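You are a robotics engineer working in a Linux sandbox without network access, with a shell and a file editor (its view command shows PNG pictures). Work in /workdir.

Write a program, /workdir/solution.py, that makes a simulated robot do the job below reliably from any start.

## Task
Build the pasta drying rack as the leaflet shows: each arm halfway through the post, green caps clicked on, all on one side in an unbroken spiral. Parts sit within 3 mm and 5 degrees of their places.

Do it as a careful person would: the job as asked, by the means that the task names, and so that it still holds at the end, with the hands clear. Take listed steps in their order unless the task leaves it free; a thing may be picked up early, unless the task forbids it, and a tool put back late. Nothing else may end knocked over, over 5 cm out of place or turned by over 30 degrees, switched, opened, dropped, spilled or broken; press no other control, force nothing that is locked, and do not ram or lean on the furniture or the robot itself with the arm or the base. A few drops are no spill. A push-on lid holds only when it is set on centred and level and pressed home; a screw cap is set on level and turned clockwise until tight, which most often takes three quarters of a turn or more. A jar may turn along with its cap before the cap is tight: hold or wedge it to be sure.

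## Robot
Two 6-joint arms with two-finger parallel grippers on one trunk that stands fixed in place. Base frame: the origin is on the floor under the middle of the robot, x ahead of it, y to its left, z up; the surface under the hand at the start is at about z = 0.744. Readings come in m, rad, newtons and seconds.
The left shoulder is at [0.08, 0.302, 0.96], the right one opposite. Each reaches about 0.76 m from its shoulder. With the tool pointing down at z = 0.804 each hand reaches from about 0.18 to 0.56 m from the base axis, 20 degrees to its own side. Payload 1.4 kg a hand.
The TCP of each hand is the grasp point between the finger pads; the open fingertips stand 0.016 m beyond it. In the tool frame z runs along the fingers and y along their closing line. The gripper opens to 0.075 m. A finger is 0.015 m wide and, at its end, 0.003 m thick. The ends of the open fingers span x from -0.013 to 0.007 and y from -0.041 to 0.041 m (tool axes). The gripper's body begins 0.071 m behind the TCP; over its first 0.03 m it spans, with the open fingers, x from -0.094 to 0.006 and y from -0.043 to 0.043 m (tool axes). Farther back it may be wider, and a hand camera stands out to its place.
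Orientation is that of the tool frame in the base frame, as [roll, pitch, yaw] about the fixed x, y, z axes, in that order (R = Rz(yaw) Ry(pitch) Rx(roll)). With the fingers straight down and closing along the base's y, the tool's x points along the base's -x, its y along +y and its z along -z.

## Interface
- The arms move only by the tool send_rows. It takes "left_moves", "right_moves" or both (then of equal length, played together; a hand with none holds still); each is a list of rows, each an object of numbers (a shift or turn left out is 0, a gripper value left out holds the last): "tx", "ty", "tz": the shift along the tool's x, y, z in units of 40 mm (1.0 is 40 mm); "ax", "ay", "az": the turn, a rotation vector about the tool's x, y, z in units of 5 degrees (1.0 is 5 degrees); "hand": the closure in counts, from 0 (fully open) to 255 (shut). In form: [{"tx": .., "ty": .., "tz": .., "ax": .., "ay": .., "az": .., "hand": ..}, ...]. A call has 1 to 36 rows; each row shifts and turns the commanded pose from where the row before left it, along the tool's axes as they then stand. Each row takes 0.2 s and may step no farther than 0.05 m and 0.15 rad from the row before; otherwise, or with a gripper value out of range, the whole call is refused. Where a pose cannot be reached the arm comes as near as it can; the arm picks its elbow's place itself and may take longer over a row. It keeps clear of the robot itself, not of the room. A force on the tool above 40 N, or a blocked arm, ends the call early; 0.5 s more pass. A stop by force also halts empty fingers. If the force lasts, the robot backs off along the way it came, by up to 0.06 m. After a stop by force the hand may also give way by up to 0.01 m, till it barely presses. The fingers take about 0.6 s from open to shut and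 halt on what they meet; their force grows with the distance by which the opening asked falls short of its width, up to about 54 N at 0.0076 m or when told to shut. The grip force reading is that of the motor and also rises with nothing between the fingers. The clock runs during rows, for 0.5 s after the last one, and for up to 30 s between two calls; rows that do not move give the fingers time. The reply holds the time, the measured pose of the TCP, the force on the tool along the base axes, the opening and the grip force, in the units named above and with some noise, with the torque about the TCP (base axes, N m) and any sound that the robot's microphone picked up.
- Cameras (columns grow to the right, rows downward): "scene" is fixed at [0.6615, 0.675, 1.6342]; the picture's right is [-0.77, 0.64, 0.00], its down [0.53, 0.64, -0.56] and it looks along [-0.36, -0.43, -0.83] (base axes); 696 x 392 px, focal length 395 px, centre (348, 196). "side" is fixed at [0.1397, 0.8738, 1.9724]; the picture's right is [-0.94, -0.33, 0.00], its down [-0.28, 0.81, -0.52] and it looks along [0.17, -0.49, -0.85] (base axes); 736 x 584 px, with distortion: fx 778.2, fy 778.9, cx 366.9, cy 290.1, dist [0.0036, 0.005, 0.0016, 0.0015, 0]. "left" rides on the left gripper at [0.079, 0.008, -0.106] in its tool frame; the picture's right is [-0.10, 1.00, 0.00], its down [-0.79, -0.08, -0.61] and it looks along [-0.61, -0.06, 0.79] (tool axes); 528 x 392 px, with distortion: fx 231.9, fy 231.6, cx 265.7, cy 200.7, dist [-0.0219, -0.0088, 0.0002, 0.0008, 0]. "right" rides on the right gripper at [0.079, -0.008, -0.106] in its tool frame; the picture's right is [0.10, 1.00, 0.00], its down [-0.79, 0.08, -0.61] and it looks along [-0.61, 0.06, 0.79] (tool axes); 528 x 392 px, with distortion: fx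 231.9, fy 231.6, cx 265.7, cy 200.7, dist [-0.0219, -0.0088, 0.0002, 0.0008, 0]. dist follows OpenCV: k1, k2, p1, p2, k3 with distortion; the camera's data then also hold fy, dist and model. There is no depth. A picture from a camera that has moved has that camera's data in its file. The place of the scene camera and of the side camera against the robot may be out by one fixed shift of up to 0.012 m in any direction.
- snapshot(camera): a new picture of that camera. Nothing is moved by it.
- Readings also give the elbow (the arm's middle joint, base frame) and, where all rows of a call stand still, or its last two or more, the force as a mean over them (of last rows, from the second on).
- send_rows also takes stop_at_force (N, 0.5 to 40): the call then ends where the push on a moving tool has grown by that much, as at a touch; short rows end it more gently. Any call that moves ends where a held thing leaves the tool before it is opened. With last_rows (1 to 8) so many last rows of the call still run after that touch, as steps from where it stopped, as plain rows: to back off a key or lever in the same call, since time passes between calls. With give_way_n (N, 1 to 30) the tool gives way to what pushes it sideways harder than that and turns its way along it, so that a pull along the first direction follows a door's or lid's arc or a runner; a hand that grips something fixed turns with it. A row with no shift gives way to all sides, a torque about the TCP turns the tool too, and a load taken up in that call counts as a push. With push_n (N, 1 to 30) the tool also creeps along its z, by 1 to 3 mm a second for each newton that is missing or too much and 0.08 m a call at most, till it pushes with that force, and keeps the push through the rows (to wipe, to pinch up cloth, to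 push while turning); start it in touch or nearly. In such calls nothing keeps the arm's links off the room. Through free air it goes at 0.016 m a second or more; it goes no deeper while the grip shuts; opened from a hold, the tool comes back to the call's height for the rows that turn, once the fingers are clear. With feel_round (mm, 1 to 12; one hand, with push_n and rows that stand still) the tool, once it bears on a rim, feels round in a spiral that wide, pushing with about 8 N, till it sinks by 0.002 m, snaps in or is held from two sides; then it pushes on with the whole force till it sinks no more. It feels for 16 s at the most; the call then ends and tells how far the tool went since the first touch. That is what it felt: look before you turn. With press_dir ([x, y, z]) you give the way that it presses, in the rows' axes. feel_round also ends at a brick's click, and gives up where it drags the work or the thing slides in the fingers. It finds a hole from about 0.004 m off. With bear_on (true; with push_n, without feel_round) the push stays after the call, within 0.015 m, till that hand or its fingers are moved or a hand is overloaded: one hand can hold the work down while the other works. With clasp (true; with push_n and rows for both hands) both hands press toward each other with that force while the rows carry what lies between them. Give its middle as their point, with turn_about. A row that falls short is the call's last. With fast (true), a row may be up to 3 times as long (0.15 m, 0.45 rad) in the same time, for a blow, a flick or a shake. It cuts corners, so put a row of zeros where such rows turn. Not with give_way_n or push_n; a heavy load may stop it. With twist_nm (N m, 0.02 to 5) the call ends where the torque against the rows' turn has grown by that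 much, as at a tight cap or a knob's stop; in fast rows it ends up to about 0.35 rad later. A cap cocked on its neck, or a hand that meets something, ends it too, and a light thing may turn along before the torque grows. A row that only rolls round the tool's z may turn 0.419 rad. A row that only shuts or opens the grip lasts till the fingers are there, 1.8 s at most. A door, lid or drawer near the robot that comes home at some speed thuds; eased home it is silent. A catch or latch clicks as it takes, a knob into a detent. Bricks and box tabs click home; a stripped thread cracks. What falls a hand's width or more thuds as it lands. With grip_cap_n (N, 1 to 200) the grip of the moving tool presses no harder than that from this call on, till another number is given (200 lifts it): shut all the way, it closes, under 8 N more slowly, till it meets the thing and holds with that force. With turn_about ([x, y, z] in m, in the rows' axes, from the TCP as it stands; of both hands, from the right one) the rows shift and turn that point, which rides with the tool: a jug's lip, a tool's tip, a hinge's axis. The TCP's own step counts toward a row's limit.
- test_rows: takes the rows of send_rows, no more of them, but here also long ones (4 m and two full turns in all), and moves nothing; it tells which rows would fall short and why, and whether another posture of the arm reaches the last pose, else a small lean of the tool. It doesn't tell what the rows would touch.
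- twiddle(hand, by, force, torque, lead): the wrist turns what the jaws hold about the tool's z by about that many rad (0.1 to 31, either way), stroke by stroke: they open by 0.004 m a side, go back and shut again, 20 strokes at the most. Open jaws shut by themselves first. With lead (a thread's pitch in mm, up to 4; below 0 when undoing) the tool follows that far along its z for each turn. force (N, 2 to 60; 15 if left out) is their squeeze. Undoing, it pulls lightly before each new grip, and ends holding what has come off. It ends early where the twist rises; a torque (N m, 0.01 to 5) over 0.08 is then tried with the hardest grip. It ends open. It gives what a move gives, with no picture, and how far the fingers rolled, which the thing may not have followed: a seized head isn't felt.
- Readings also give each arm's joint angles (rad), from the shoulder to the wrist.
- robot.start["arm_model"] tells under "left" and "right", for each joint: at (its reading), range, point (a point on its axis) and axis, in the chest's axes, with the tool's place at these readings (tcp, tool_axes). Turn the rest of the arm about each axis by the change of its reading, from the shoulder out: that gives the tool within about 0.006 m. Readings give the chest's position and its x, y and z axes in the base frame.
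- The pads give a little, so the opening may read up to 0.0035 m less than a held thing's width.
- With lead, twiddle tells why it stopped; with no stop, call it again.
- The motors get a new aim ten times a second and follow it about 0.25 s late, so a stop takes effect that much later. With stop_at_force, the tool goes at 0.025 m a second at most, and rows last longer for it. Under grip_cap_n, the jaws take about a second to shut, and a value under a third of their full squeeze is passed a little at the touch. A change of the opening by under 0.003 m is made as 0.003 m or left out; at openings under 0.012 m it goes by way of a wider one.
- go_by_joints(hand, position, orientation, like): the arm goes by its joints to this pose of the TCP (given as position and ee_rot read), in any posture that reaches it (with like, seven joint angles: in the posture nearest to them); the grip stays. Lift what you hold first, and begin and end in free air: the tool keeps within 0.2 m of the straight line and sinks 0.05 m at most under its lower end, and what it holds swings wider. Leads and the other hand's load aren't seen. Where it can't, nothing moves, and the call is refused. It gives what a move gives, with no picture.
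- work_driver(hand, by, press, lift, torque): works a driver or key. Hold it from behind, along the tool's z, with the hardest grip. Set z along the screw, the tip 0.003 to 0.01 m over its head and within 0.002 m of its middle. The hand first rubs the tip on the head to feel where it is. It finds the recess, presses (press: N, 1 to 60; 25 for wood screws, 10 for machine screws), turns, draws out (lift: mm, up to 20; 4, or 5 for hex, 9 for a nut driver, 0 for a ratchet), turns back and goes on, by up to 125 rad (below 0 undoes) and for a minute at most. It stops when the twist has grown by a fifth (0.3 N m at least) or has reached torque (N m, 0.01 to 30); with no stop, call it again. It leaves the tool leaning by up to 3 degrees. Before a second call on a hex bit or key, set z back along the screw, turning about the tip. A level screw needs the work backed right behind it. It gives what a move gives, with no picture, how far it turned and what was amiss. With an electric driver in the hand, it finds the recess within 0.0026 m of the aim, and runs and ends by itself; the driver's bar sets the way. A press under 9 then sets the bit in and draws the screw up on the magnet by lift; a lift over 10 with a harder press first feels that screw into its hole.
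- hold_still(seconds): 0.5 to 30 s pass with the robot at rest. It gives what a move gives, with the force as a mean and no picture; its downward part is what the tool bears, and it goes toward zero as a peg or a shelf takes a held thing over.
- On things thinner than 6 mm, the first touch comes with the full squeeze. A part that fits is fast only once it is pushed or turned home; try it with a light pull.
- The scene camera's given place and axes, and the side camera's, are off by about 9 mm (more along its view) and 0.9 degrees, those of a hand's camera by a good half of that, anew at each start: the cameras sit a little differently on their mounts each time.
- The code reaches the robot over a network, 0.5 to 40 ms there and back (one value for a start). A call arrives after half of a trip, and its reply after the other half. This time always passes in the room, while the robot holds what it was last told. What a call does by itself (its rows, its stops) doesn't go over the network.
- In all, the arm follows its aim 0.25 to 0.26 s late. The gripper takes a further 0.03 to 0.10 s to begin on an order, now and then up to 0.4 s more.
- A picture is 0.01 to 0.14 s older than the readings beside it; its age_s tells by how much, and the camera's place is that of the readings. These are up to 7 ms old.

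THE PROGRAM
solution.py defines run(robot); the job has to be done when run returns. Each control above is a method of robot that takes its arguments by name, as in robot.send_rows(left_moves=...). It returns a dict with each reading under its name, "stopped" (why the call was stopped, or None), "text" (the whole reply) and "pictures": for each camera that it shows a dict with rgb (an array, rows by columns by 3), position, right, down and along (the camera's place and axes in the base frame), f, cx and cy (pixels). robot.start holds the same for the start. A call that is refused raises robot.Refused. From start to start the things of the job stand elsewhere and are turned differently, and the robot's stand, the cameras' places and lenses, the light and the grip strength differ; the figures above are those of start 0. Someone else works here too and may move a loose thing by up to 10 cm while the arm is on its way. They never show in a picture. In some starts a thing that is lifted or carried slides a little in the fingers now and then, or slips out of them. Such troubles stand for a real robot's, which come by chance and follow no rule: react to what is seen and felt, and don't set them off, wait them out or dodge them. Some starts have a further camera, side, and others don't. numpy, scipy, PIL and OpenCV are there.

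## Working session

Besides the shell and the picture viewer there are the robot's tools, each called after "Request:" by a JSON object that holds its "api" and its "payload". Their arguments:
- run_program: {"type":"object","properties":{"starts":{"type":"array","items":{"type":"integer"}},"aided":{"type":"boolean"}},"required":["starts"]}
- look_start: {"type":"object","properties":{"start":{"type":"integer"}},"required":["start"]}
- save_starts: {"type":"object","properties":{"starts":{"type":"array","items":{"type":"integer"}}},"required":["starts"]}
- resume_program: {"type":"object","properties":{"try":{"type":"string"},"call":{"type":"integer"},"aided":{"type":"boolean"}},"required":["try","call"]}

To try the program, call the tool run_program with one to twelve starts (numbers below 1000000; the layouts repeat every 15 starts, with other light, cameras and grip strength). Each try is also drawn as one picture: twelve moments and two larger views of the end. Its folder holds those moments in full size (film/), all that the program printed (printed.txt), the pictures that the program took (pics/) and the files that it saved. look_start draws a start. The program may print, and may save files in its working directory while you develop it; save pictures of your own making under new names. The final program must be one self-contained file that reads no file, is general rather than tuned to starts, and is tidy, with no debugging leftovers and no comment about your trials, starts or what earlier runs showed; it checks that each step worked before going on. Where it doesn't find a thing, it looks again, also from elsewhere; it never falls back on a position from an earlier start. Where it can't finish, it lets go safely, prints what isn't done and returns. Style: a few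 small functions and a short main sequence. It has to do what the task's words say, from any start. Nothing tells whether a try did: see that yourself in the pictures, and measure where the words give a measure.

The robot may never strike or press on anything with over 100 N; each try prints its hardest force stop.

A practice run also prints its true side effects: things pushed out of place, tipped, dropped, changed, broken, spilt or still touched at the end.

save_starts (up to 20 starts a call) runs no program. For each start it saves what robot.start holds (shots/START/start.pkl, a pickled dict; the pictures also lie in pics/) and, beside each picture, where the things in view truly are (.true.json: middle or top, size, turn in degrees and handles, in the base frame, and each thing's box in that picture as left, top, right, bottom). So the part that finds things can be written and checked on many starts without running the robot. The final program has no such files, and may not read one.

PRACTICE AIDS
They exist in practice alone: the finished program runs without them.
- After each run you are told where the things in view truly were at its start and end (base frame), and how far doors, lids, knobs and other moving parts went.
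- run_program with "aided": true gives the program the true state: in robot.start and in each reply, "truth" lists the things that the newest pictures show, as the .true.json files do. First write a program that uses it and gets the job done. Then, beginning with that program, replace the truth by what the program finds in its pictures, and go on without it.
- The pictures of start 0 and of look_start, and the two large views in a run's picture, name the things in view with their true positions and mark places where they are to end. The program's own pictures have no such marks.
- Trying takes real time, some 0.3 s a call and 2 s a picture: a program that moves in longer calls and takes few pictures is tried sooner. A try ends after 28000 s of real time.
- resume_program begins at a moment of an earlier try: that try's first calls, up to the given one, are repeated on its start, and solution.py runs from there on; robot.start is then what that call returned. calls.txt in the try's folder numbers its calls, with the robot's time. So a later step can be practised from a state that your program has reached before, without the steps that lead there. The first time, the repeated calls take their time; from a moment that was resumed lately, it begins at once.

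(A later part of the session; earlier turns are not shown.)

Request:
{"api": "run_program", "payload": {"starts": [43,103,133,118,48,36,20,25,40,29,19,54], "aided": true}}

```text
start 43: the program ran to its end; ended at 1626 s after 1081 calls; force stops 0; side effects: rack cap5 is still touched; rack arm6 is still touched; picture: runs/027_start43/film.png
truly, at the start (base frame, m): drying rack base middle [0.472, 0.044, 0.764], turned 9.0 degrees; drying rack post middle [0.597, 0.185, 0.779], turned -129.0 degrees; drying rack arm middle [0.337, -0.116, 0.766], turned -119.0 degrees; drying rack arm middle [0.315, -0.155, 0.766], turned -119.0 degrees; drying rack arm middle [0.294, -0.194, 0.766], turned -119.0 degrees; drying rack arm middle [0.272, -0.234, 0.766], turned -119.0 degrees; drying rack arm middle [0.25, -0.272, 0.766], turned -119.0 degrees; drying rack arm middle [0.228, -0.312, 0.766], turned -119.0 degrees; arm end cap middle [0.613, 0.311, 0.757], turned -144.0 degrees; arm end cap middle [0.761, 0.175, 0.757], turned -129.0 degrees; arm end cap middle [0.761, 0.104, 0.757], turned -31.0 degrees; arm end cap middle [0.646, 0.272, 0.757], turned -68.0 degrees; arm end cap middle [0.633, -0.042, 0.757], turned -137.0 degrees; arm end cap middle [0.628, 0.456, 0.757], turned 176.0 degrees; dowel rest middle [0.286, -0.216, 0.756], turned -119.0 degrees; drying rack leaflet middle [0.728, -0.156, 0.878], turned -134.0 degrees
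truly, at the end (base frame, m): drying rack base middle [0.469, 0.046, 0.764], turned -54.0 degrees; drying rack post middle [0.469, 0.046, 0.902], turned 124.0 degrees; drying rack arm middle [0.464, 0.047, 0.927], turned -99.0 degrees; drying rack arm middle [0.464, 0.05, 0.903], turned -131.0 degrees; drying rack arm middle [0.466, 0.045, 0.951], turned -69.0 degrees; drying rack arm middle [0.465, 0.043, 0.976], turned -31.0 degrees; drying rack arm middle [0.468, 0.043, 1.0], turned -9.0 degrees; drying rack arm middle [0.47, 0.041, 1.023], turned 10.0 degrees; arm end cap middle [0.565, -0.037, 0.903], turned 49.0 degrees; arm end cap middle [0.59, 0.093, 0.951], turned -69.0 degrees; arm end cap middle [0.561, 0.3, 0.757], turned 6.0 degrees; arm end cap middle [0.646, 0.272, 0.757], turned -68.0 degrees; arm end cap middle [0.415, 0.205, 1.028], turned -141.0 degrees; arm end cap middle [0.595, 0.026, 0.927], turned 81.0 degrees; drying rack leaflet middle [0.728, -0.156, 0.878], turned -134.0 degrees; post rest middle [0.603, 0.177, 0.762], turned -129.0 degrees
FAILED step 14 Setback(Setback('cap 3 did not show where expected'))

start 103: the program ran to its end; ended at 1199 s after 792 calls; force stops 0; side effects: rack arm6 is still touched; picture: runs/027_start103/film.png
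truly, at the start (base frame, m): drying rack base middle [0.472, 0.044, 0.765], turned 9.0 degrees; drying rack post middle [0.597, 0.185, 0.78], turned -129.0 degrees; drying rack arm middle [0.337, -0.116, 0.767], turned -119.0 degrees; drying rack arm middle [0.315, -0.155, 0.767], turned -119.0 degrees; drying rack arm middle [0.294, -0.194, 0.767], turned -119.0 degrees; drying rack arm middle [0.272, -0.234, 0.767], turned -119.0 degrees; drying rack arm middle [0.25, -0.272, 0.767], turned -119.0 degrees; drying rack arm middle [0.228, -0.312, 0.767], turned -119.0 degrees; arm end cap middle [0.613, 0.311, 0.758], turned -144.0 degrees; arm end cap middle [0.761, 0.175, 0.758], turned -129.0 degrees; arm end cap middle [0.761, 0.104, 0.758], turned -31.0 degrees; arm end cap middle [0.646, 0.272, 0.758], turned -68.0 degrees; arm end cap middle [0.633, -0.042, 0.758], turned -137.0 degrees; arm end cap middle [0.628, 0.456, 0.758], turned 176.0 degrees; dowel rest middle [0.286, -0.216, 0.757], turned -119.0 degrees; drying rack leaflet middle [0.728, -0.156, 0.879], turned -134.0 degrees
truly, at the end (base frame, m): drying rack base middle [0.479, 0.049, 0.765], turned -47.0 degrees; drying rack post middle [0.479, 0.049, 0.903], turned 131.0 degrees; drying rack arm middle [0.475, 0.049, 0.928], turned -92.0 degrees; drying rack arm middle [0.476, 0.05, 0.904], turned -122.0 degrees; drying rack arm middle [0.474, 0.047, 0.952], turned -64.0 degrees; drying rack arm middle [0.475, 0.042, 0.976], turned -28.0 degrees; drying rack arm middle [0.479, 0.045, 1.001], turned 5.0 degrees; drying rack arm middle [0.317, 0.051, 1.175], turned -155.0 degrees; arm end cap middle [0.589, -0.021, 0.904], turned 58.0 degrees; arm end cap middle [0.593, 0.106, 0.952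], turned -64.0 degrees; arm end cap middle [0.556, 0.299, 0.758], turned -2.0 degrees; arm end cap middle [0.646, 0.272, 0.758], turned -68.0 degrees; arm end cap middle [0.608, 0.044, 0.928], turned -92.0 degrees; arm end cap middle [0.628, 0.456, 0.758], turned 176.0 degrees; dowel rest middle [0.286, -0.216, 0.757], turned -119.0 degrees
FAILED step 13 Setback(NoWay('the right arm has no room where it is to go'))

start 133: the program ran to its end; ended at 1751 s after 1214 calls; force stops 0; side effects: none; picture: runs/027_start133/film.png
truly, at the start (base frame, m): drying rack base middle [0.472, 0.044, 0.765], turned 9.0 degrees; drying rack post middle [0.597, 0.185, 0.78], turned -129.0 degrees; drying rack arm middle [0.337, -0.116, 0.767], turned -119.0 degrees; drying rack arm middle [0.315, -0.155, 0.767], turned -119.0 degrees; drying rack arm middle [0.294, -0.194, 0.767], turned -119.0 degrees; drying rack arm middle [0.272, -0.234, 0.767], turned -119.0 degrees; drying rack arm middle [0.25, -0.272, 0.767], turned -119.0 degrees; drying rack arm middle [0.228, -0.312, 0.767], turned -119.0 degrees; arm end cap middle [0.613, 0.311, 0.758], turned -144.0 degrees; arm end cap middle [0.761, 0.175, 0.758], turned -129.0 degrees; arm end cap middle [0.761, 0.104, 0.758], turned -31.0 degrees; arm end cap middle [0.646, 0.272, 0.758], turned -68.0 degrees; arm end cap middle [0.633, -0.042, 0.758], turned -137.0 degrees; arm end cap middle [0.628, 0.456, 0.758], turned 176.0 degrees; dowel rest middle [0.286, -0.216, 0.757], turned -119.0 degrees; pale grinder body middle [0.148, -0.525, 0.792], turned -131.0 degrees
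truly, at the end (base frame, m): drying rack base middle [0.471, 0.04, 0.765], turned -20.0 degrees; drying rack post middle [0.471, 0.04, 0.904], turned 161.0 degrees; drying rack arm middle [0.468, 0.039, 0.929], turned -66.0 degrees; drying rack arm middle [0.468, 0.041, 0.905], turned -94.0 degrees; drying rack arm middle [0.469, 0.037, 0.953], turned -34.0 degrees; drying rack arm middle [0.47, 0.037, 0.977], turned 176.0 degrees; drying rack arm middle [0.473, 0.037, 1.001], turned 26.0 degrees; drying rack arm middle [0.474, 0.038, 1.025], turned 57.0 degrees; arm end cap middle [0.601, 0.031, 0.905], turned 86.0 degrees; arm end cap middle [0.544, 0.147, 0.953], turned -34.0 degrees; arm end cap middle [0.362, 0.111, 1.025], turned 57.0 degrees; arm end cap middle [0.59, 0.094, 0.929], turned -65.0 degrees; arm end cap middle [0.48, 0.169, 0.977], turned -4.0 degrees; arm end cap middle [0.414, 0.157, 1.001], turned -154.0 degrees; pale grinder body middle [0.148, -0.525, 0.792], turned -131.0 degrees; dowel rest middle [0.285, -0.218, 0.757], turned -119.0 degrees
END

start 118: the program ran to its end; ended at 1249 s after 964 calls; force stops 0; side effects: none; picture: runs/027_start118/film.png
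truly, at the start (base frame, m): drying rack base middle [0.429, -0.028, 0.748], turned 54.0 degrees; drying rack post middle [0.419, 0.16, 0.763], turned -84.0 degrees; drying rack arm middle [0.447, -0.236, 0.75], turned -74.0 degrees; drying rack arm middle [0.459, -0.279, 0.75], turned -74.0 degrees; drying rack arm middle [0.471, -0.322, 0.75], turned -74.0 degrees; drying rack arm middle [0.484, -0.366, 0.75], turned -74.0 degrees; drying rack arm middle [0.496, -0.408, 0.75], turned -74.0 degrees; drying rack arm middle [0.508, -0.452, 0.75], turned -74.0 degrees; arm end cap middle [0.34, 0.261, 0.741], turned -99.0 degrees; arm end cap middle [0.541, 0.269, 0.741], turned -84.0 degrees; arm end cap middle [0.592, 0.219, 0.741], turned 14.0 degrees; arm end cap middle [0.391, 0.257, 0.741], turned -23.0 degrees; arm end cap middle [0.604, 0.025, 0.741], turned -92.0 degrees; arm end cap middle [0.248, 0.374, 0.741], turned -139.0 degrees; dowel rest middle [0.481, -0.343, 0.74], turned -74.0 degrees; post rest middle [0.428, 0.161, 0.747], turned -84.0 degrees
truly, at the end (base frame, m): drying rack base middle [0.455, -0.022, 0.748], turned -22.0 degrees; drying rack post middle [0.455, -0.022, 0.887], turned 159.0 degrees; drying rack arm middle [0.451, -0.022, 0.888], turned -94.0 degrees; drying rack arm middle [0.451, -0.024, 0.912], turned -64.0 degrees; drying rack arm middle [0.457, -0.024, 1.008], turned -127.0 degrees; drying rack arm middle [0.453, -0.024, 0.936], turned -36.0 degrees; drying rack arm middle [0.455, -0.027, 0.96], turned -4.0 degrees; drying rack arm middle [0.456, -0.026, 0.984], turned 25.0 degrees; arm end cap middle [0.399, 0.094, 0.984], turned 25.0 degrees; arm end cap middle [0.531, 0.084, 0.936], turned -36.0 degrees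; arm end cap middle [0.351, 0.057, 1.008], turned 53.0 degrees; arm end cap middle [0.57, 0.036, 0.912], turned -64.0 degrees; arm end cap middle [0.584, -0.031, 0.888], turned -94.0 degrees; arm end cap middle [0.464, 0.106, 0.96], turned 176.0 degrees; dowel rest middle [0.482, -0.343, 0.74], turned -74.0 degrees; post rest middle [0.428, 0.162, 0.747], turned -84.0 degrees
END

start 48: the program ran to its end; ended at 1222 s after 887 calls; force stops 0; side effects: none; picture: runs/027_start48/film.png
truly, at the start (base frame, m): drying rack base middle [0.588, 0.039, 0.764], turned -67.0 degrees; drying rack post middle [0.503, 0.268, 0.779], turned -104.0 degrees; drying rack arm middle [0.515, -0.176, 0.766], turned -94.0 degrees; drying rack arm middle [0.512, -0.221, 0.766], turned -94.0 degrees; drying rack arm middle [0.509, -0.265, 0.766], turned -94.0 degrees; drying rack arm middle [0.505, -0.31, 0.766], turned -94.0 degrees; drying rack arm middle [0.502, -0.354, 0.766], turned -94.0 degrees; drying rack arm middle [0.499, -0.399, 0.766], turned -94.0 degrees; arm end cap middle [0.601, 0.35, 0.757], turned -89.0 degrees; arm end cap middle [0.661, 0.364, 0.757], turned 138.0 degrees; arm end cap middle [0.409, 0.204, 0.757], turned 86.0 degrees; arm end cap middle [0.477, 0.447, 0.757], turned 28.0 degrees; arm end cap middle [0.547, 0.402, 0.757], turned -179.0 degrees; arm end cap middle [0.816, 0.336, 0.757], turned 152.0 degrees; dowel rest middle [0.511, -0.288, 0.756], turned -94.0 degrees; post rest middle [0.512, 0.265, 0.763], turned -104.0 degrees
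truly, at the end (base frame, m): drying rack base middle [0.524, 0.021, 0.764], turned -112.0 degrees; drying rack post middle [0.524, 0.021, 0.903], turned 159.0 degrees; drying rack arm middle [0.52, 0.022, 0.903], turned -97.0 degrees; drying rack arm middle [0.521, 0.02, 0.927], turned -68.0 degrees; drying rack arm middle [0.521, 0.018, 0.951], turned -38.0 degrees; drying rack arm middle [0.524, 0.018, 0.975], turned -7.0 degrees; drying rack arm middle [0.525, 0.018, 0.999], turned 26.0 degrees; drying rack arm middle [0.526, 0.019, 1.023], turned 55.0 degrees; arm end cap middle [0.468, 0.138, 0.999], turned 26.0 degrees; arm end cap middle [0.644, 0.071, 0.927], turned 112.0 degrees; arm end cap middle [0.54, 0.15, 0.975], turned 173.0 degrees; arm end cap middle [0.417, 0.096, 1.023], turned 55.0 degrees; arm end cap middle [0.603, 0.123, 0.951], turned 142.0 degrees; arm end cap middle [0.652, 0.005, 0.903], turned 83.0 degrees; dowel rest middle [0.511, -0.288, 0.756], turned -94.0 degrees; post rest middle [0.512, 0.265, 0.763], turned -105.0 degrees
END

start 36: the program ran to its end; ended at 1135 s after 816 calls; force stops 0; side effects: none; picture: runs/027_start36/film.png
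truly, at the start (base frame, m): drying rack base middle [0.569, 0.041, 0.762], turned -172.0 degrees; drying rack post middle [0.527, 0.201, 0.777], turned -84.0 degrees; drying rack arm middle [0.537, -0.21, 0.764], turned -71.0 degrees; drying rack arm middle [0.552, -0.253, 0.764], turned -71.0 degrees; drying rack arm middle [0.566, -0.295, 0.764], turned -71.0 degrees; drying rack arm middle [0.581, -0.338, 0.764], turned -71.0 degrees; drying rack arm middle [0.596, -0.38, 0.764], turned -71.0 degrees; drying rack arm middle [0.611, -0.422, 0.764], turned -71.0 degrees; arm end cap middle [0.703, 0.083, 0.755], turned -176.0 degrees; arm end cap middle [0.402, 0.394, 0.755], turned 150.0 degrees; arm end cap middle [0.702, 0.266, 0.755], turned -11.0 degrees; arm end cap middle [0.559, 0.271, 0.755], turned 57.0 degrees; arm end cap middle [0.411, -0.055, 0.755], turned -134.0 degrees; arm end cap middle [0.499, 0.39, 0.755], turned -15.0 degrees; white burr ring middle [0.521, -0.689, 0.753], turned -86.0 degrees; brass grinder nut middle [0.593, -0.588, 0.753], turned -86.0 degrees
truly, at the end (base frame, m): drying rack base middle [0.527, 0.014, 0.762], turned 66.0 degrees; drying rack post middle [0.527, 0.014, 0.901], turned 158.0 degrees; drying rack arm middle [0.523, 0.015, 0.902], turned -95.0 degrees; drying rack arm middle [0.524, 0.013, 0.926], turned -67.0 degrees; drying rack arm middle [0.526, 0.012, 0.95], turned -39.0 degrees; drying rack arm middle [0.527, 0.011, 0.974], turned -7.0 degrees; drying rack arm middle [0.529, 0.011, 0.998], turned 24.0 degrees; drying rack arm middle [0.53, 0.012, 1.022], turned 51.0 degrees; arm end cap middle [0.427, 0.096, 1.022], turned -129.0 degrees; arm end cap middle [0.61, 0.115, 0.95], turned 141.0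 degrees; arm end cap middle [0.544, 0.143, 0.974], turned -7.0 degrees; arm end cap middle [0.655, 0.003, 0.902], turned 85.0 degrees; arm end cap middle [0.646, 0.066, 0.926], turned -67.0 degrees; arm end cap middle [0.474, 0.133, 0.998], turned 24.0 degrees; dowel rest middle [0.578, -0.314, 0.754], turned -71.0 degrees; post rest middle [0.537, 0.201, 0.761], turned -84.0 degrees
END

start 20: the program ran to its end; ended at 1338 s after 930 calls; force stops 0; side effects: none; picture: runs/027_start20/film.png
truly, at the start (base frame, m): drying rack base middle [0.565, 0.002, 0.764], turned 15.0 degrees; drying rack post middle [0.45, 0.227, 0.779], turned -93.0 degrees; drying rack arm middle [0.553, -0.239, 0.766], turned -96.0 degrees; drying rack arm middle [0.548, -0.283, 0.766], turned -96.0 degrees; drying rack arm middle [0.544, -0.327, 0.766], turned -96.0 degrees; drying rack arm middle [0.539, -0.373, 0.766], turned -96.0 degrees; drying rack arm middle [0.535, -0.417, 0.766], turned -96.0 degrees; drying rack arm middle [0.531, -0.462, 0.766], turned -96.0 degrees; arm end cap middle [0.582, 0.349, 0.757], turned 80.0 degrees; arm end cap middle [0.727, 0.284, 0.757], turned -147.0 degrees; arm end cap middle [0.687, 0.383, 0.757], turned -166.0 degrees; arm end cap middle [0.768, 0.209, 0.757], turned 112.0 degrees; arm end cap middle [0.517, 0.431, 0.757], turned -112.0 degrees; arm end cap middle [0.455, 0.343, 0.757], turned 169.0 degrees; brass grinder nut middle [0.505, -0.591, 0.755], turned -90.0 degrees; white burr ring middle [0.425, -0.687, 0.755], turned -90.0 degrees
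truly, at the end (base frame, m): drying rack base middle [0.528, 0.009, 0.764], turned -111.0 degrees; drying rack post middle [0.528, 0.009, 0.903], turned 159.0 degrees; drying rack arm middle [0.525, 0.009, 0.904], turned -95.0 degrees; drying rack arm middle [0.525, 0.008, 0.928], turned -68.0 degrees; drying rack arm middle [0.525, 0.006, 0.952], turned -38.0 degrees; drying rack arm middle [0.527, 0.004, 0.976], turned -6.0 degrees; drying rack arm middle [0.53, 0.005, 1.0], turned 24.0 degrees; drying rack arm middle [0.531, 0.006, 1.024], turned 53.0 degrees; arm end cap middle [0.658, -0.001, 0.904], turned 85.0 degrees; arm end cap middle [0.475, 0.127, 1.0], turned -156.0 degrees; arm end cap middle [0.541, 0.137, 0.976], turned 174.0 degrees; arm end cap middle [0.424, 0.086, 1.024], turned -127.0 degrees; arm end cap middle [0.607, 0.111, 0.952], turned 142.0 degrees; arm end cap middle [0.648, 0.058, 0.928], turned 112.0 degrees; post rest middle [0.46, 0.226, 0.763], turned -93.0 degrees; dowel rest middle [0.546, -0.35, 0.756], turned -96.0 degrees
END

start 25: the program ran to its end; ended at 1249 s after 909 calls; force stops 0; side effects: none; picture: runs/027_start25/film.png
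truly, at the start (base frame, m): drying rack base middle [0.59, -0.077, 0.768], turned -91.0 degrees; drying rack post middle [0.565, 0.209, 0.783], turned -76.0 degrees; drying rack arm middle [0.483, -0.255, 0.77], turned -77.0 degrees; drying rack arm middle [0.493, -0.299, 0.77], turned -77.0 degrees; drying rack arm middle [0.503, -0.342, 0.77], turned -77.0 degrees; drying rack arm middle [0.513, -0.387, 0.77], turned -77.0 degrees; drying rack arm middle [0.523, -0.43, 0.77], turned -77.0 degrees; drying rack arm middle [0.533, -0.473, 0.77], turned -77.0 degrees; arm end cap middle [0.749, 0.216, 0.761], turned -155.0 degrees; arm end cap middle [0.578, 0.327, 0.761], turned -31.0 degrees; arm end cap middle [0.458, 0.056, 0.761], turned -152.0 degrees; arm end cap middle [0.399, 0.063, 0.761], turned 20.0 degrees; arm end cap middle [0.523, 0.089, 0.761], turned -21.0 degrees; arm end cap middle [0.6, 0.099, 0.761], turned -161.0 degrees; white burr ring middle [0.408, -0.717, 0.759], turned -94.0 degrees; brass grinder nut middle [0.494, -0.628, 0.758], turned -94.0 degrees
truly, at the end (base frame, m): drying rack base middle [0.516, -0.017, 0.768], turned 158.0 degrees; drying rack post middle [0.516, -0.017, 0.906], turned 159.0 degrees; drying rack arm middle [0.512, -0.017, 0.907], turned -95.0 degrees; drying rack arm middle [0.514, -0.018, 0.931], turned -67.0 degrees; drying rack arm middle [0.515, -0.019, 0.955], turned -38.0 degrees; drying rack arm middle [0.516, -0.022, 0.979], turned -7.0 degrees; drying rack arm middle [0.518, -0.022, 1.003], turned 26.0 degrees; drying rack arm middle [0.519, -0.019, 1.027], turned 55.0 degrees; arm end cap middle [0.596, 0.086, 0.955], turned 142.0 degrees; arm end cap middle [0.461, 0.098, 1.003], turned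 26.0 degrees; arm end cap middle [0.533, 0.111, 0.979], turned -7.0 degrees; arm end cap middle [0.645, -0.029, 0.907], turned 85.0 degrees; arm end cap middle [0.637, 0.033, 0.931], turned -67.0 degrees; arm end cap middle [0.41, 0.057, 1.027], turned -125.0 degrees; dowel rest middle [0.511, -0.363, 0.76], turned -77.0 degrees; brass grinder nut middle [0.494, -0.628, 0.758], turned -94.0 degrees
END

start 40: the program ran to its end; ended at 1254 s after 917 calls; force stops 0; side effects: none; picture: runs/027_start40/film.png
truly, at the start (base frame, m): drying rack base middle [0.543, -0.024, 0.766], turned -91.0 degrees; drying rack post middle [0.518, 0.262, 0.781], turned -76.0 degrees; drying rack arm middle [0.436, -0.202, 0.768], turned -77.0 degrees; drying rack arm middle [0.446, -0.246, 0.768], turned -77.0 degrees; drying rack arm middle [0.456, -0.289, 0.768], turned -77.0 degrees; drying rack arm middle [0.466, -0.333, 0.768], turned -77.0 degrees; drying rack arm middle [0.476, -0.376, 0.768], turned -77.0 degrees; drying rack arm middle [0.486, -0.42, 0.768], turned -77.0 degrees; arm end cap middle [0.702, 0.27, 0.759], turned -155.0 degrees; arm end cap middle [0.532, 0.38, 0.759], turned -31.0 degrees; arm end cap middle [0.411, 0.11, 0.759], turned -152.0 degrees; arm end cap middle [0.352, 0.117, 0.759], turned 20.0 degrees; arm end cap middle [0.476, 0.142, 0.759], turned -21.0 degrees; arm end cap middle [0.554, 0.152, 0.759], turned -161.0 degrees; dowel rest middle [0.465, -0.31, 0.758], turned -77.0 degrees; post rest middle [0.528, 0.264, 0.765], turned -76.0 degrees
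truly, at the end (base frame, m): drying rack base middle [0.516, -0.012, 0.766], turned 157.0 degrees; drying rack post middle [0.516, -0.012, 0.905], turned 158.0 degrees; drying rack arm middle [0.511, -0.011, 0.905], turned -98.0 degrees; drying rack arm middle [0.513, -0.013, 0.929], turned -68.0 degrees; drying rack arm middle [0.513, -0.015, 0.953], turned -39.0 degrees; drying rack arm middle [0.515, -0.017, 0.977], turned -8.0 degrees; drying rack arm middle [0.517, -0.016, 1.001], turned 24.0 degrees; drying rack arm middle [0.519, -0.015, 1.025], turned 54.0 degrees; arm end cap middle [0.534, 0.115, 0.977], turned 172.0 degrees; arm end cap middle [0.642, -0.03, 0.905], turned -98.0 degrees; arm end cap middle [0.637, 0.036, 0.929], turned -68.0 degrees; arm end cap middle [0.462, 0.105, 1.001], turned -155.0 degrees; arm end cap middle [0.597, 0.088, 0.953], turned -39.0 degrees; arm end cap middle [0.411, 0.063, 1.025], turned -126.0 degrees; dowel rest middle [0.465, -0.31, 0.758], turned -77.0 degrees; brass grinder nut middle [0.448, -0.574, 0.757], turned -94.0 degrees
END

start 29: the program ran to its end; ended at 1215 s after 874 calls; force stops 0; side effects: none; picture: runs/027_start29/film.png
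truly, at the start (base frame, m): drying rack base middle [0.509, 0.012, 0.756], turned -94.0 degrees; drying rack post middle [0.451, 0.206, 0.771], turned -76.0 degrees; drying rack arm middle [0.49, -0.25, 0.758], turned -113.0 degrees; drying rack arm middle [0.473, -0.291, 0.758], turned -113.0 degrees; drying rack arm middle [0.456, -0.332, 0.758], turned -113.0 degrees; drying rack arm middle [0.438, -0.374, 0.758], turned -113.0 degrees; drying rack arm middle [0.42, -0.415, 0.758], turned -113.0 degrees; drying rack arm middle [0.403, -0.456, 0.758], turned -113.0 degrees; arm end cap middle [0.33, -0.058, 0.749], turned 8.0 degrees; arm end cap middle [0.43, 0.315, 0.749], turned 139.0 degrees; arm end cap middle [0.352, 0.115, 0.749], turned -133.0 degrees; arm end cap middle [0.608, 0.353, 0.749], turned -179.0 degrees; arm end cap middle [0.404, 0.413, 0.749], turned 47.0 degrees; arm end cap middle [0.544, 0.29, 0.749], turned 110.0 degrees; dowel rest middle [0.45, -0.354, 0.748], turned -113.0 degrees; post rest middle [0.461, 0.207, 0.754], turned -76.0 degrees
truly, at the end (base frame, m): drying rack base middle [0.488, 0.012, 0.756], turned 158.0 degrees; drying rack post middle [0.487, 0.012, 0.894], turned 159.0 degrees; drying rack arm middle [0.484, 0.012, 0.895], turned -98.0 degrees; drying rack arm middle [0.485, 0.011, 0.919], turned -68.0 degrees; drying rack arm middle [0.485, 0.009, 0.943], turned -37.0 degrees; drying rack arm middle [0.486, 0.008, 0.967], turned -6.0 degrees; drying rack arm middle [0.489, 0.009, 0.991], turned 25.0 degrees; drying rack arm middle [0.49, 0.01, 1.015], turned 53.0 degrees; arm end cap middle [0.616, -0.007, 0.895], turned 82.0 degrees; arm end cap middle [0.432, 0.129, 0.991], turned -155.0 degrees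; arm end cap middle [0.384, 0.09, 1.015], turned -130.0 degrees; arm end cap middle [0.566, 0.114, 0.943], turned 143.0 degrees; arm end cap middle [0.609, 0.061, 0.919], turned -68.0 degrees; arm end cap middle [0.502, 0.141, 0.967], turned 174.0 degrees; dowel rest middle [0.45, -0.356, 0.748], turned -113.0 degrees; post rest middle [0.46, 0.208, 0.754], turned -76.0 degrees
END

start 19: the program ran to its end; ended at 1136 s after 802 calls; force stops 0; side effects: none; picture: runs/027_start19/film.png
truly, at the start (base frame, m): drying rack base middle [0.505, 0.083, 0.753], turned 93.0 degrees; drying rack post middle [0.451, 0.247, 0.768], turned -89.0 degrees; drying rack arm middle [0.431, -0.081, 0.755], turned -86.0 degrees; drying rack arm middle [0.434, -0.126, 0.755], turned -86.0 degrees; drying rack arm middle [0.438, -0.17, 0.755], turned -86.0 degrees; drying rack arm middle [0.441, -0.216, 0.755], turned -86.0 degrees; drying rack arm middle [0.444, -0.26, 0.755], turned -86.0 degrees; drying rack arm middle [0.448, -0.305, 0.755], turned -86.0 degrees; arm end cap middle [0.656, 0.317, 0.746], turned -142.0 degrees; arm end cap middle [0.717, 0.362, 0.746], turned -159.0 degrees; arm end cap middle [0.339, 0.102, 0.746], turned -164.0 degrees; arm end cap middle [0.291, 0.071, 0.746], turned -68.0 degrees; arm end cap middle [0.509, 0.365, 0.746], turned -96.0 degrees; arm end cap middle [0.337, 0.382, 0.746], turned 2.0 degrees; post rest middle [0.461, 0.247, 0.751], turned -89.0 degrees; dowel rest middle [0.443, -0.193, 0.745], turned -86.0 degrees
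truly, at the end (base frame, m): drying rack base middle [0.488, 0.083, 0.753], turned -19.0 degrees; drying rack post middle [0.488, 0.083, 0.891], turned 162.0 degrees; drying rack arm middle [0.483, 0.084, 0.892], turned -95.0 degrees; drying rack arm middle [0.483, 0.082, 0.916], turned -63.0 degrees; drying rack arm middle [0.485, 0.08, 0.94], turned -33.0 degrees; drying rack arm middle [0.487, 0.079, 0.964], turned -3.0 degrees; drying rack arm middle [0.49, 0.079, 0.988], turned 27.0 degrees; drying rack arm middle [0.493, 0.08, 1.012], turned 57.0 degrees; arm end cap middle [0.429, 0.198, 0.988], turned -153.0 degrees; arm end cap middle [0.558, 0.192, 0.94], turned -33.0 degrees; arm end cap middle [0.616, 0.073, 0.892], turned 85.0 degrees; arm end cap middle [0.495, 0.212, 0.964], turned -3.0 degrees; arm end cap middle [0.602, 0.142, 0.916], turned -63.0 degrees; arm end cap middle [0.38, 0.152, 1.012], turned 57.0 degrees; brass grinder nut middle [0.41, -0.535, 0.743], turned -92.0 degrees; post rest middle [0.461, 0.25, 0.751], turned -88.0 degrees
END

start 54: the program ran to its end; ended at 1210 s after 870 calls; force stops 0; side effects: none; picture: runs/027_start54/film.png
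truly, at the start (base frame, m): drying rack base middle [0.577, -0.007, 0.76], turned 99.0 degrees; drying rack post middle [0.448, 0.198, 0.775], turned -83.0 degrees; drying rack arm middle [0.572, -0.227, 0.762], turned -94.0 degrees; drying rack arm middle [0.569, -0.272, 0.762], turned -94.0 degrees; drying rack arm middle [0.565, -0.316, 0.762], turned -94.0 degrees; drying rack arm middle [0.562, -0.361, 0.762], turned -94.0 degrees; drying rack arm middle [0.558, -0.405, 0.762], turned -94.0 degrees; drying rack arm middle [0.555, -0.45, 0.762], turned -94.0 degrees; arm end cap middle [0.443, 0.303, 0.753], turned 27.0 degrees; arm end cap middle [0.477, 0.12, 0.753], turned -157.0 degrees; arm end cap middle [0.509, 0.327, 0.753], turned -166.0 degrees; arm end cap middle [0.409, 0.122, 0.753], turned 173.0 degrees; arm end cap middle [0.526, 0.123, 0.753], turned 166.0 degrees; arm end cap middle [0.438, 0.393, 0.753], turned 170.0 degrees; post rest middle [0.458, 0.198, 0.758], turned -83.0 degrees; white burr ring middle [0.477, -0.686, 0.751], turned -84.0 degrees
truly, at the end (base frame, m): drying rack base middle [0.532, 0.001, 0.76], turned -22.0 degrees; drying rack post middle [0.532, 0.001, 0.898], turned 159.0 degrees; drying rack arm middle [0.528, 0.002, 0.899], turned -96.0 degrees; drying rack arm middle [0.528, 0.0, 0.923], turned -68.0 degrees; drying rack arm middle [0.53, -0.001, 0.947], turned -38.0 degrees; drying rack arm middle [0.531, -0.002, 0.971], turned -7.0 degrees; drying rack arm middle [0.533, -0.002, 0.995], turned 25.0 degrees; drying rack arm middle [0.535, -0.001, 1.019], turned 55.0 degrees; arm end cap middle [0.66, -0.013, 0.899], turned -96.0 degrees; arm end cap middle [0.652, 0.05, 0.923], turned 112.0 degrees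; arm end cap middle [0.426, 0.076, 1.019], turned -125.0 degrees; arm end cap middle [0.612, 0.104, 0.947], turned 142.0 degrees; arm end cap middle [0.477, 0.119, 0.995], turned -155.0 degrees; arm end cap middle [0.546, 0.13, 0.971], turned 173.0 degrees; post rest middle [0.458, 0.199, 0.758], turned -83.0 degrees; dowel rest middle [0.568, -0.34, 0.752], turned -94.0 degrees
END
```

```bash
cd /workdir && ls && ls dev && cat dev/rep.sh && ls runs 2>/dev/null | tail -15; ls -d */ 
```

```text
__pycache__
dev
pics
runs
shots
solution.py
src
start0
tmp
__pycache__
acc.py
all.sh
at.sh
build.py
cal.py
calls.py
cfg.py
cfg_drop.py
chk.py
dabs.py
e
ed.py
fitkin.py
geo.py
harness.py
kin.py
lay.py
lay2.py
lint.py
log.sh
mock.py
moved.py
ov.py
rep.sh
rep2.sh
sheet.py
slips.py
sol.py
t1.py
t10.py
t11.py
t12.py
t13.py
t14.py
t15.py
t16.py
t17.py
t18.py
t19.py
t2.py
t20.py
t21.py
t22.py
t23.py
t24.py
t25.py
t26.py
t27.py
t3.py
t30.py
t31.py
t32.py
t33.py
t34.py
t35.py
t36.py
t37.py
t38.py
t39.py
t4.py
t40.py
t41.py
t41.sh
t42.py
t43.py
t5.py
t50.py
t51.py
t6.py
t7.py
t8.py
t9.py
view.py
zoom.py
#!/bin/bash
for d in /workdir/runs/$1_*; do echo "== ${d##*start}"; awk '/^STEP/{s=$2} /see#/{match($0,/#[0-9]+/); n=substr($0,RSTART,RLENGTH)} /SETBACK|NO VIEW|  slid|forget/ && s>0 {print "  s" s, n, $0} /^off/{o=o "|" $0} END{gsub(/off|\[[0-9], [^]]*\]/,"",o); gsub(/ +/," ",o); if(o)print "  " o}' $d/out.txt | sed "s/SETBACK //; s/Setback//; s/'//g" | cut -c1-${2:-150}; done
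026_start48008
026_start49016
026_start50008
027_start103
027_start118
027_start133
027_start19
027_start20
027_start25
027_start29
027_start36
027_start40
027_start43
027_start48
027_start54
__pycache__/
dev/
pics/
runs/
shots/
src/
start0/
tmp/
```

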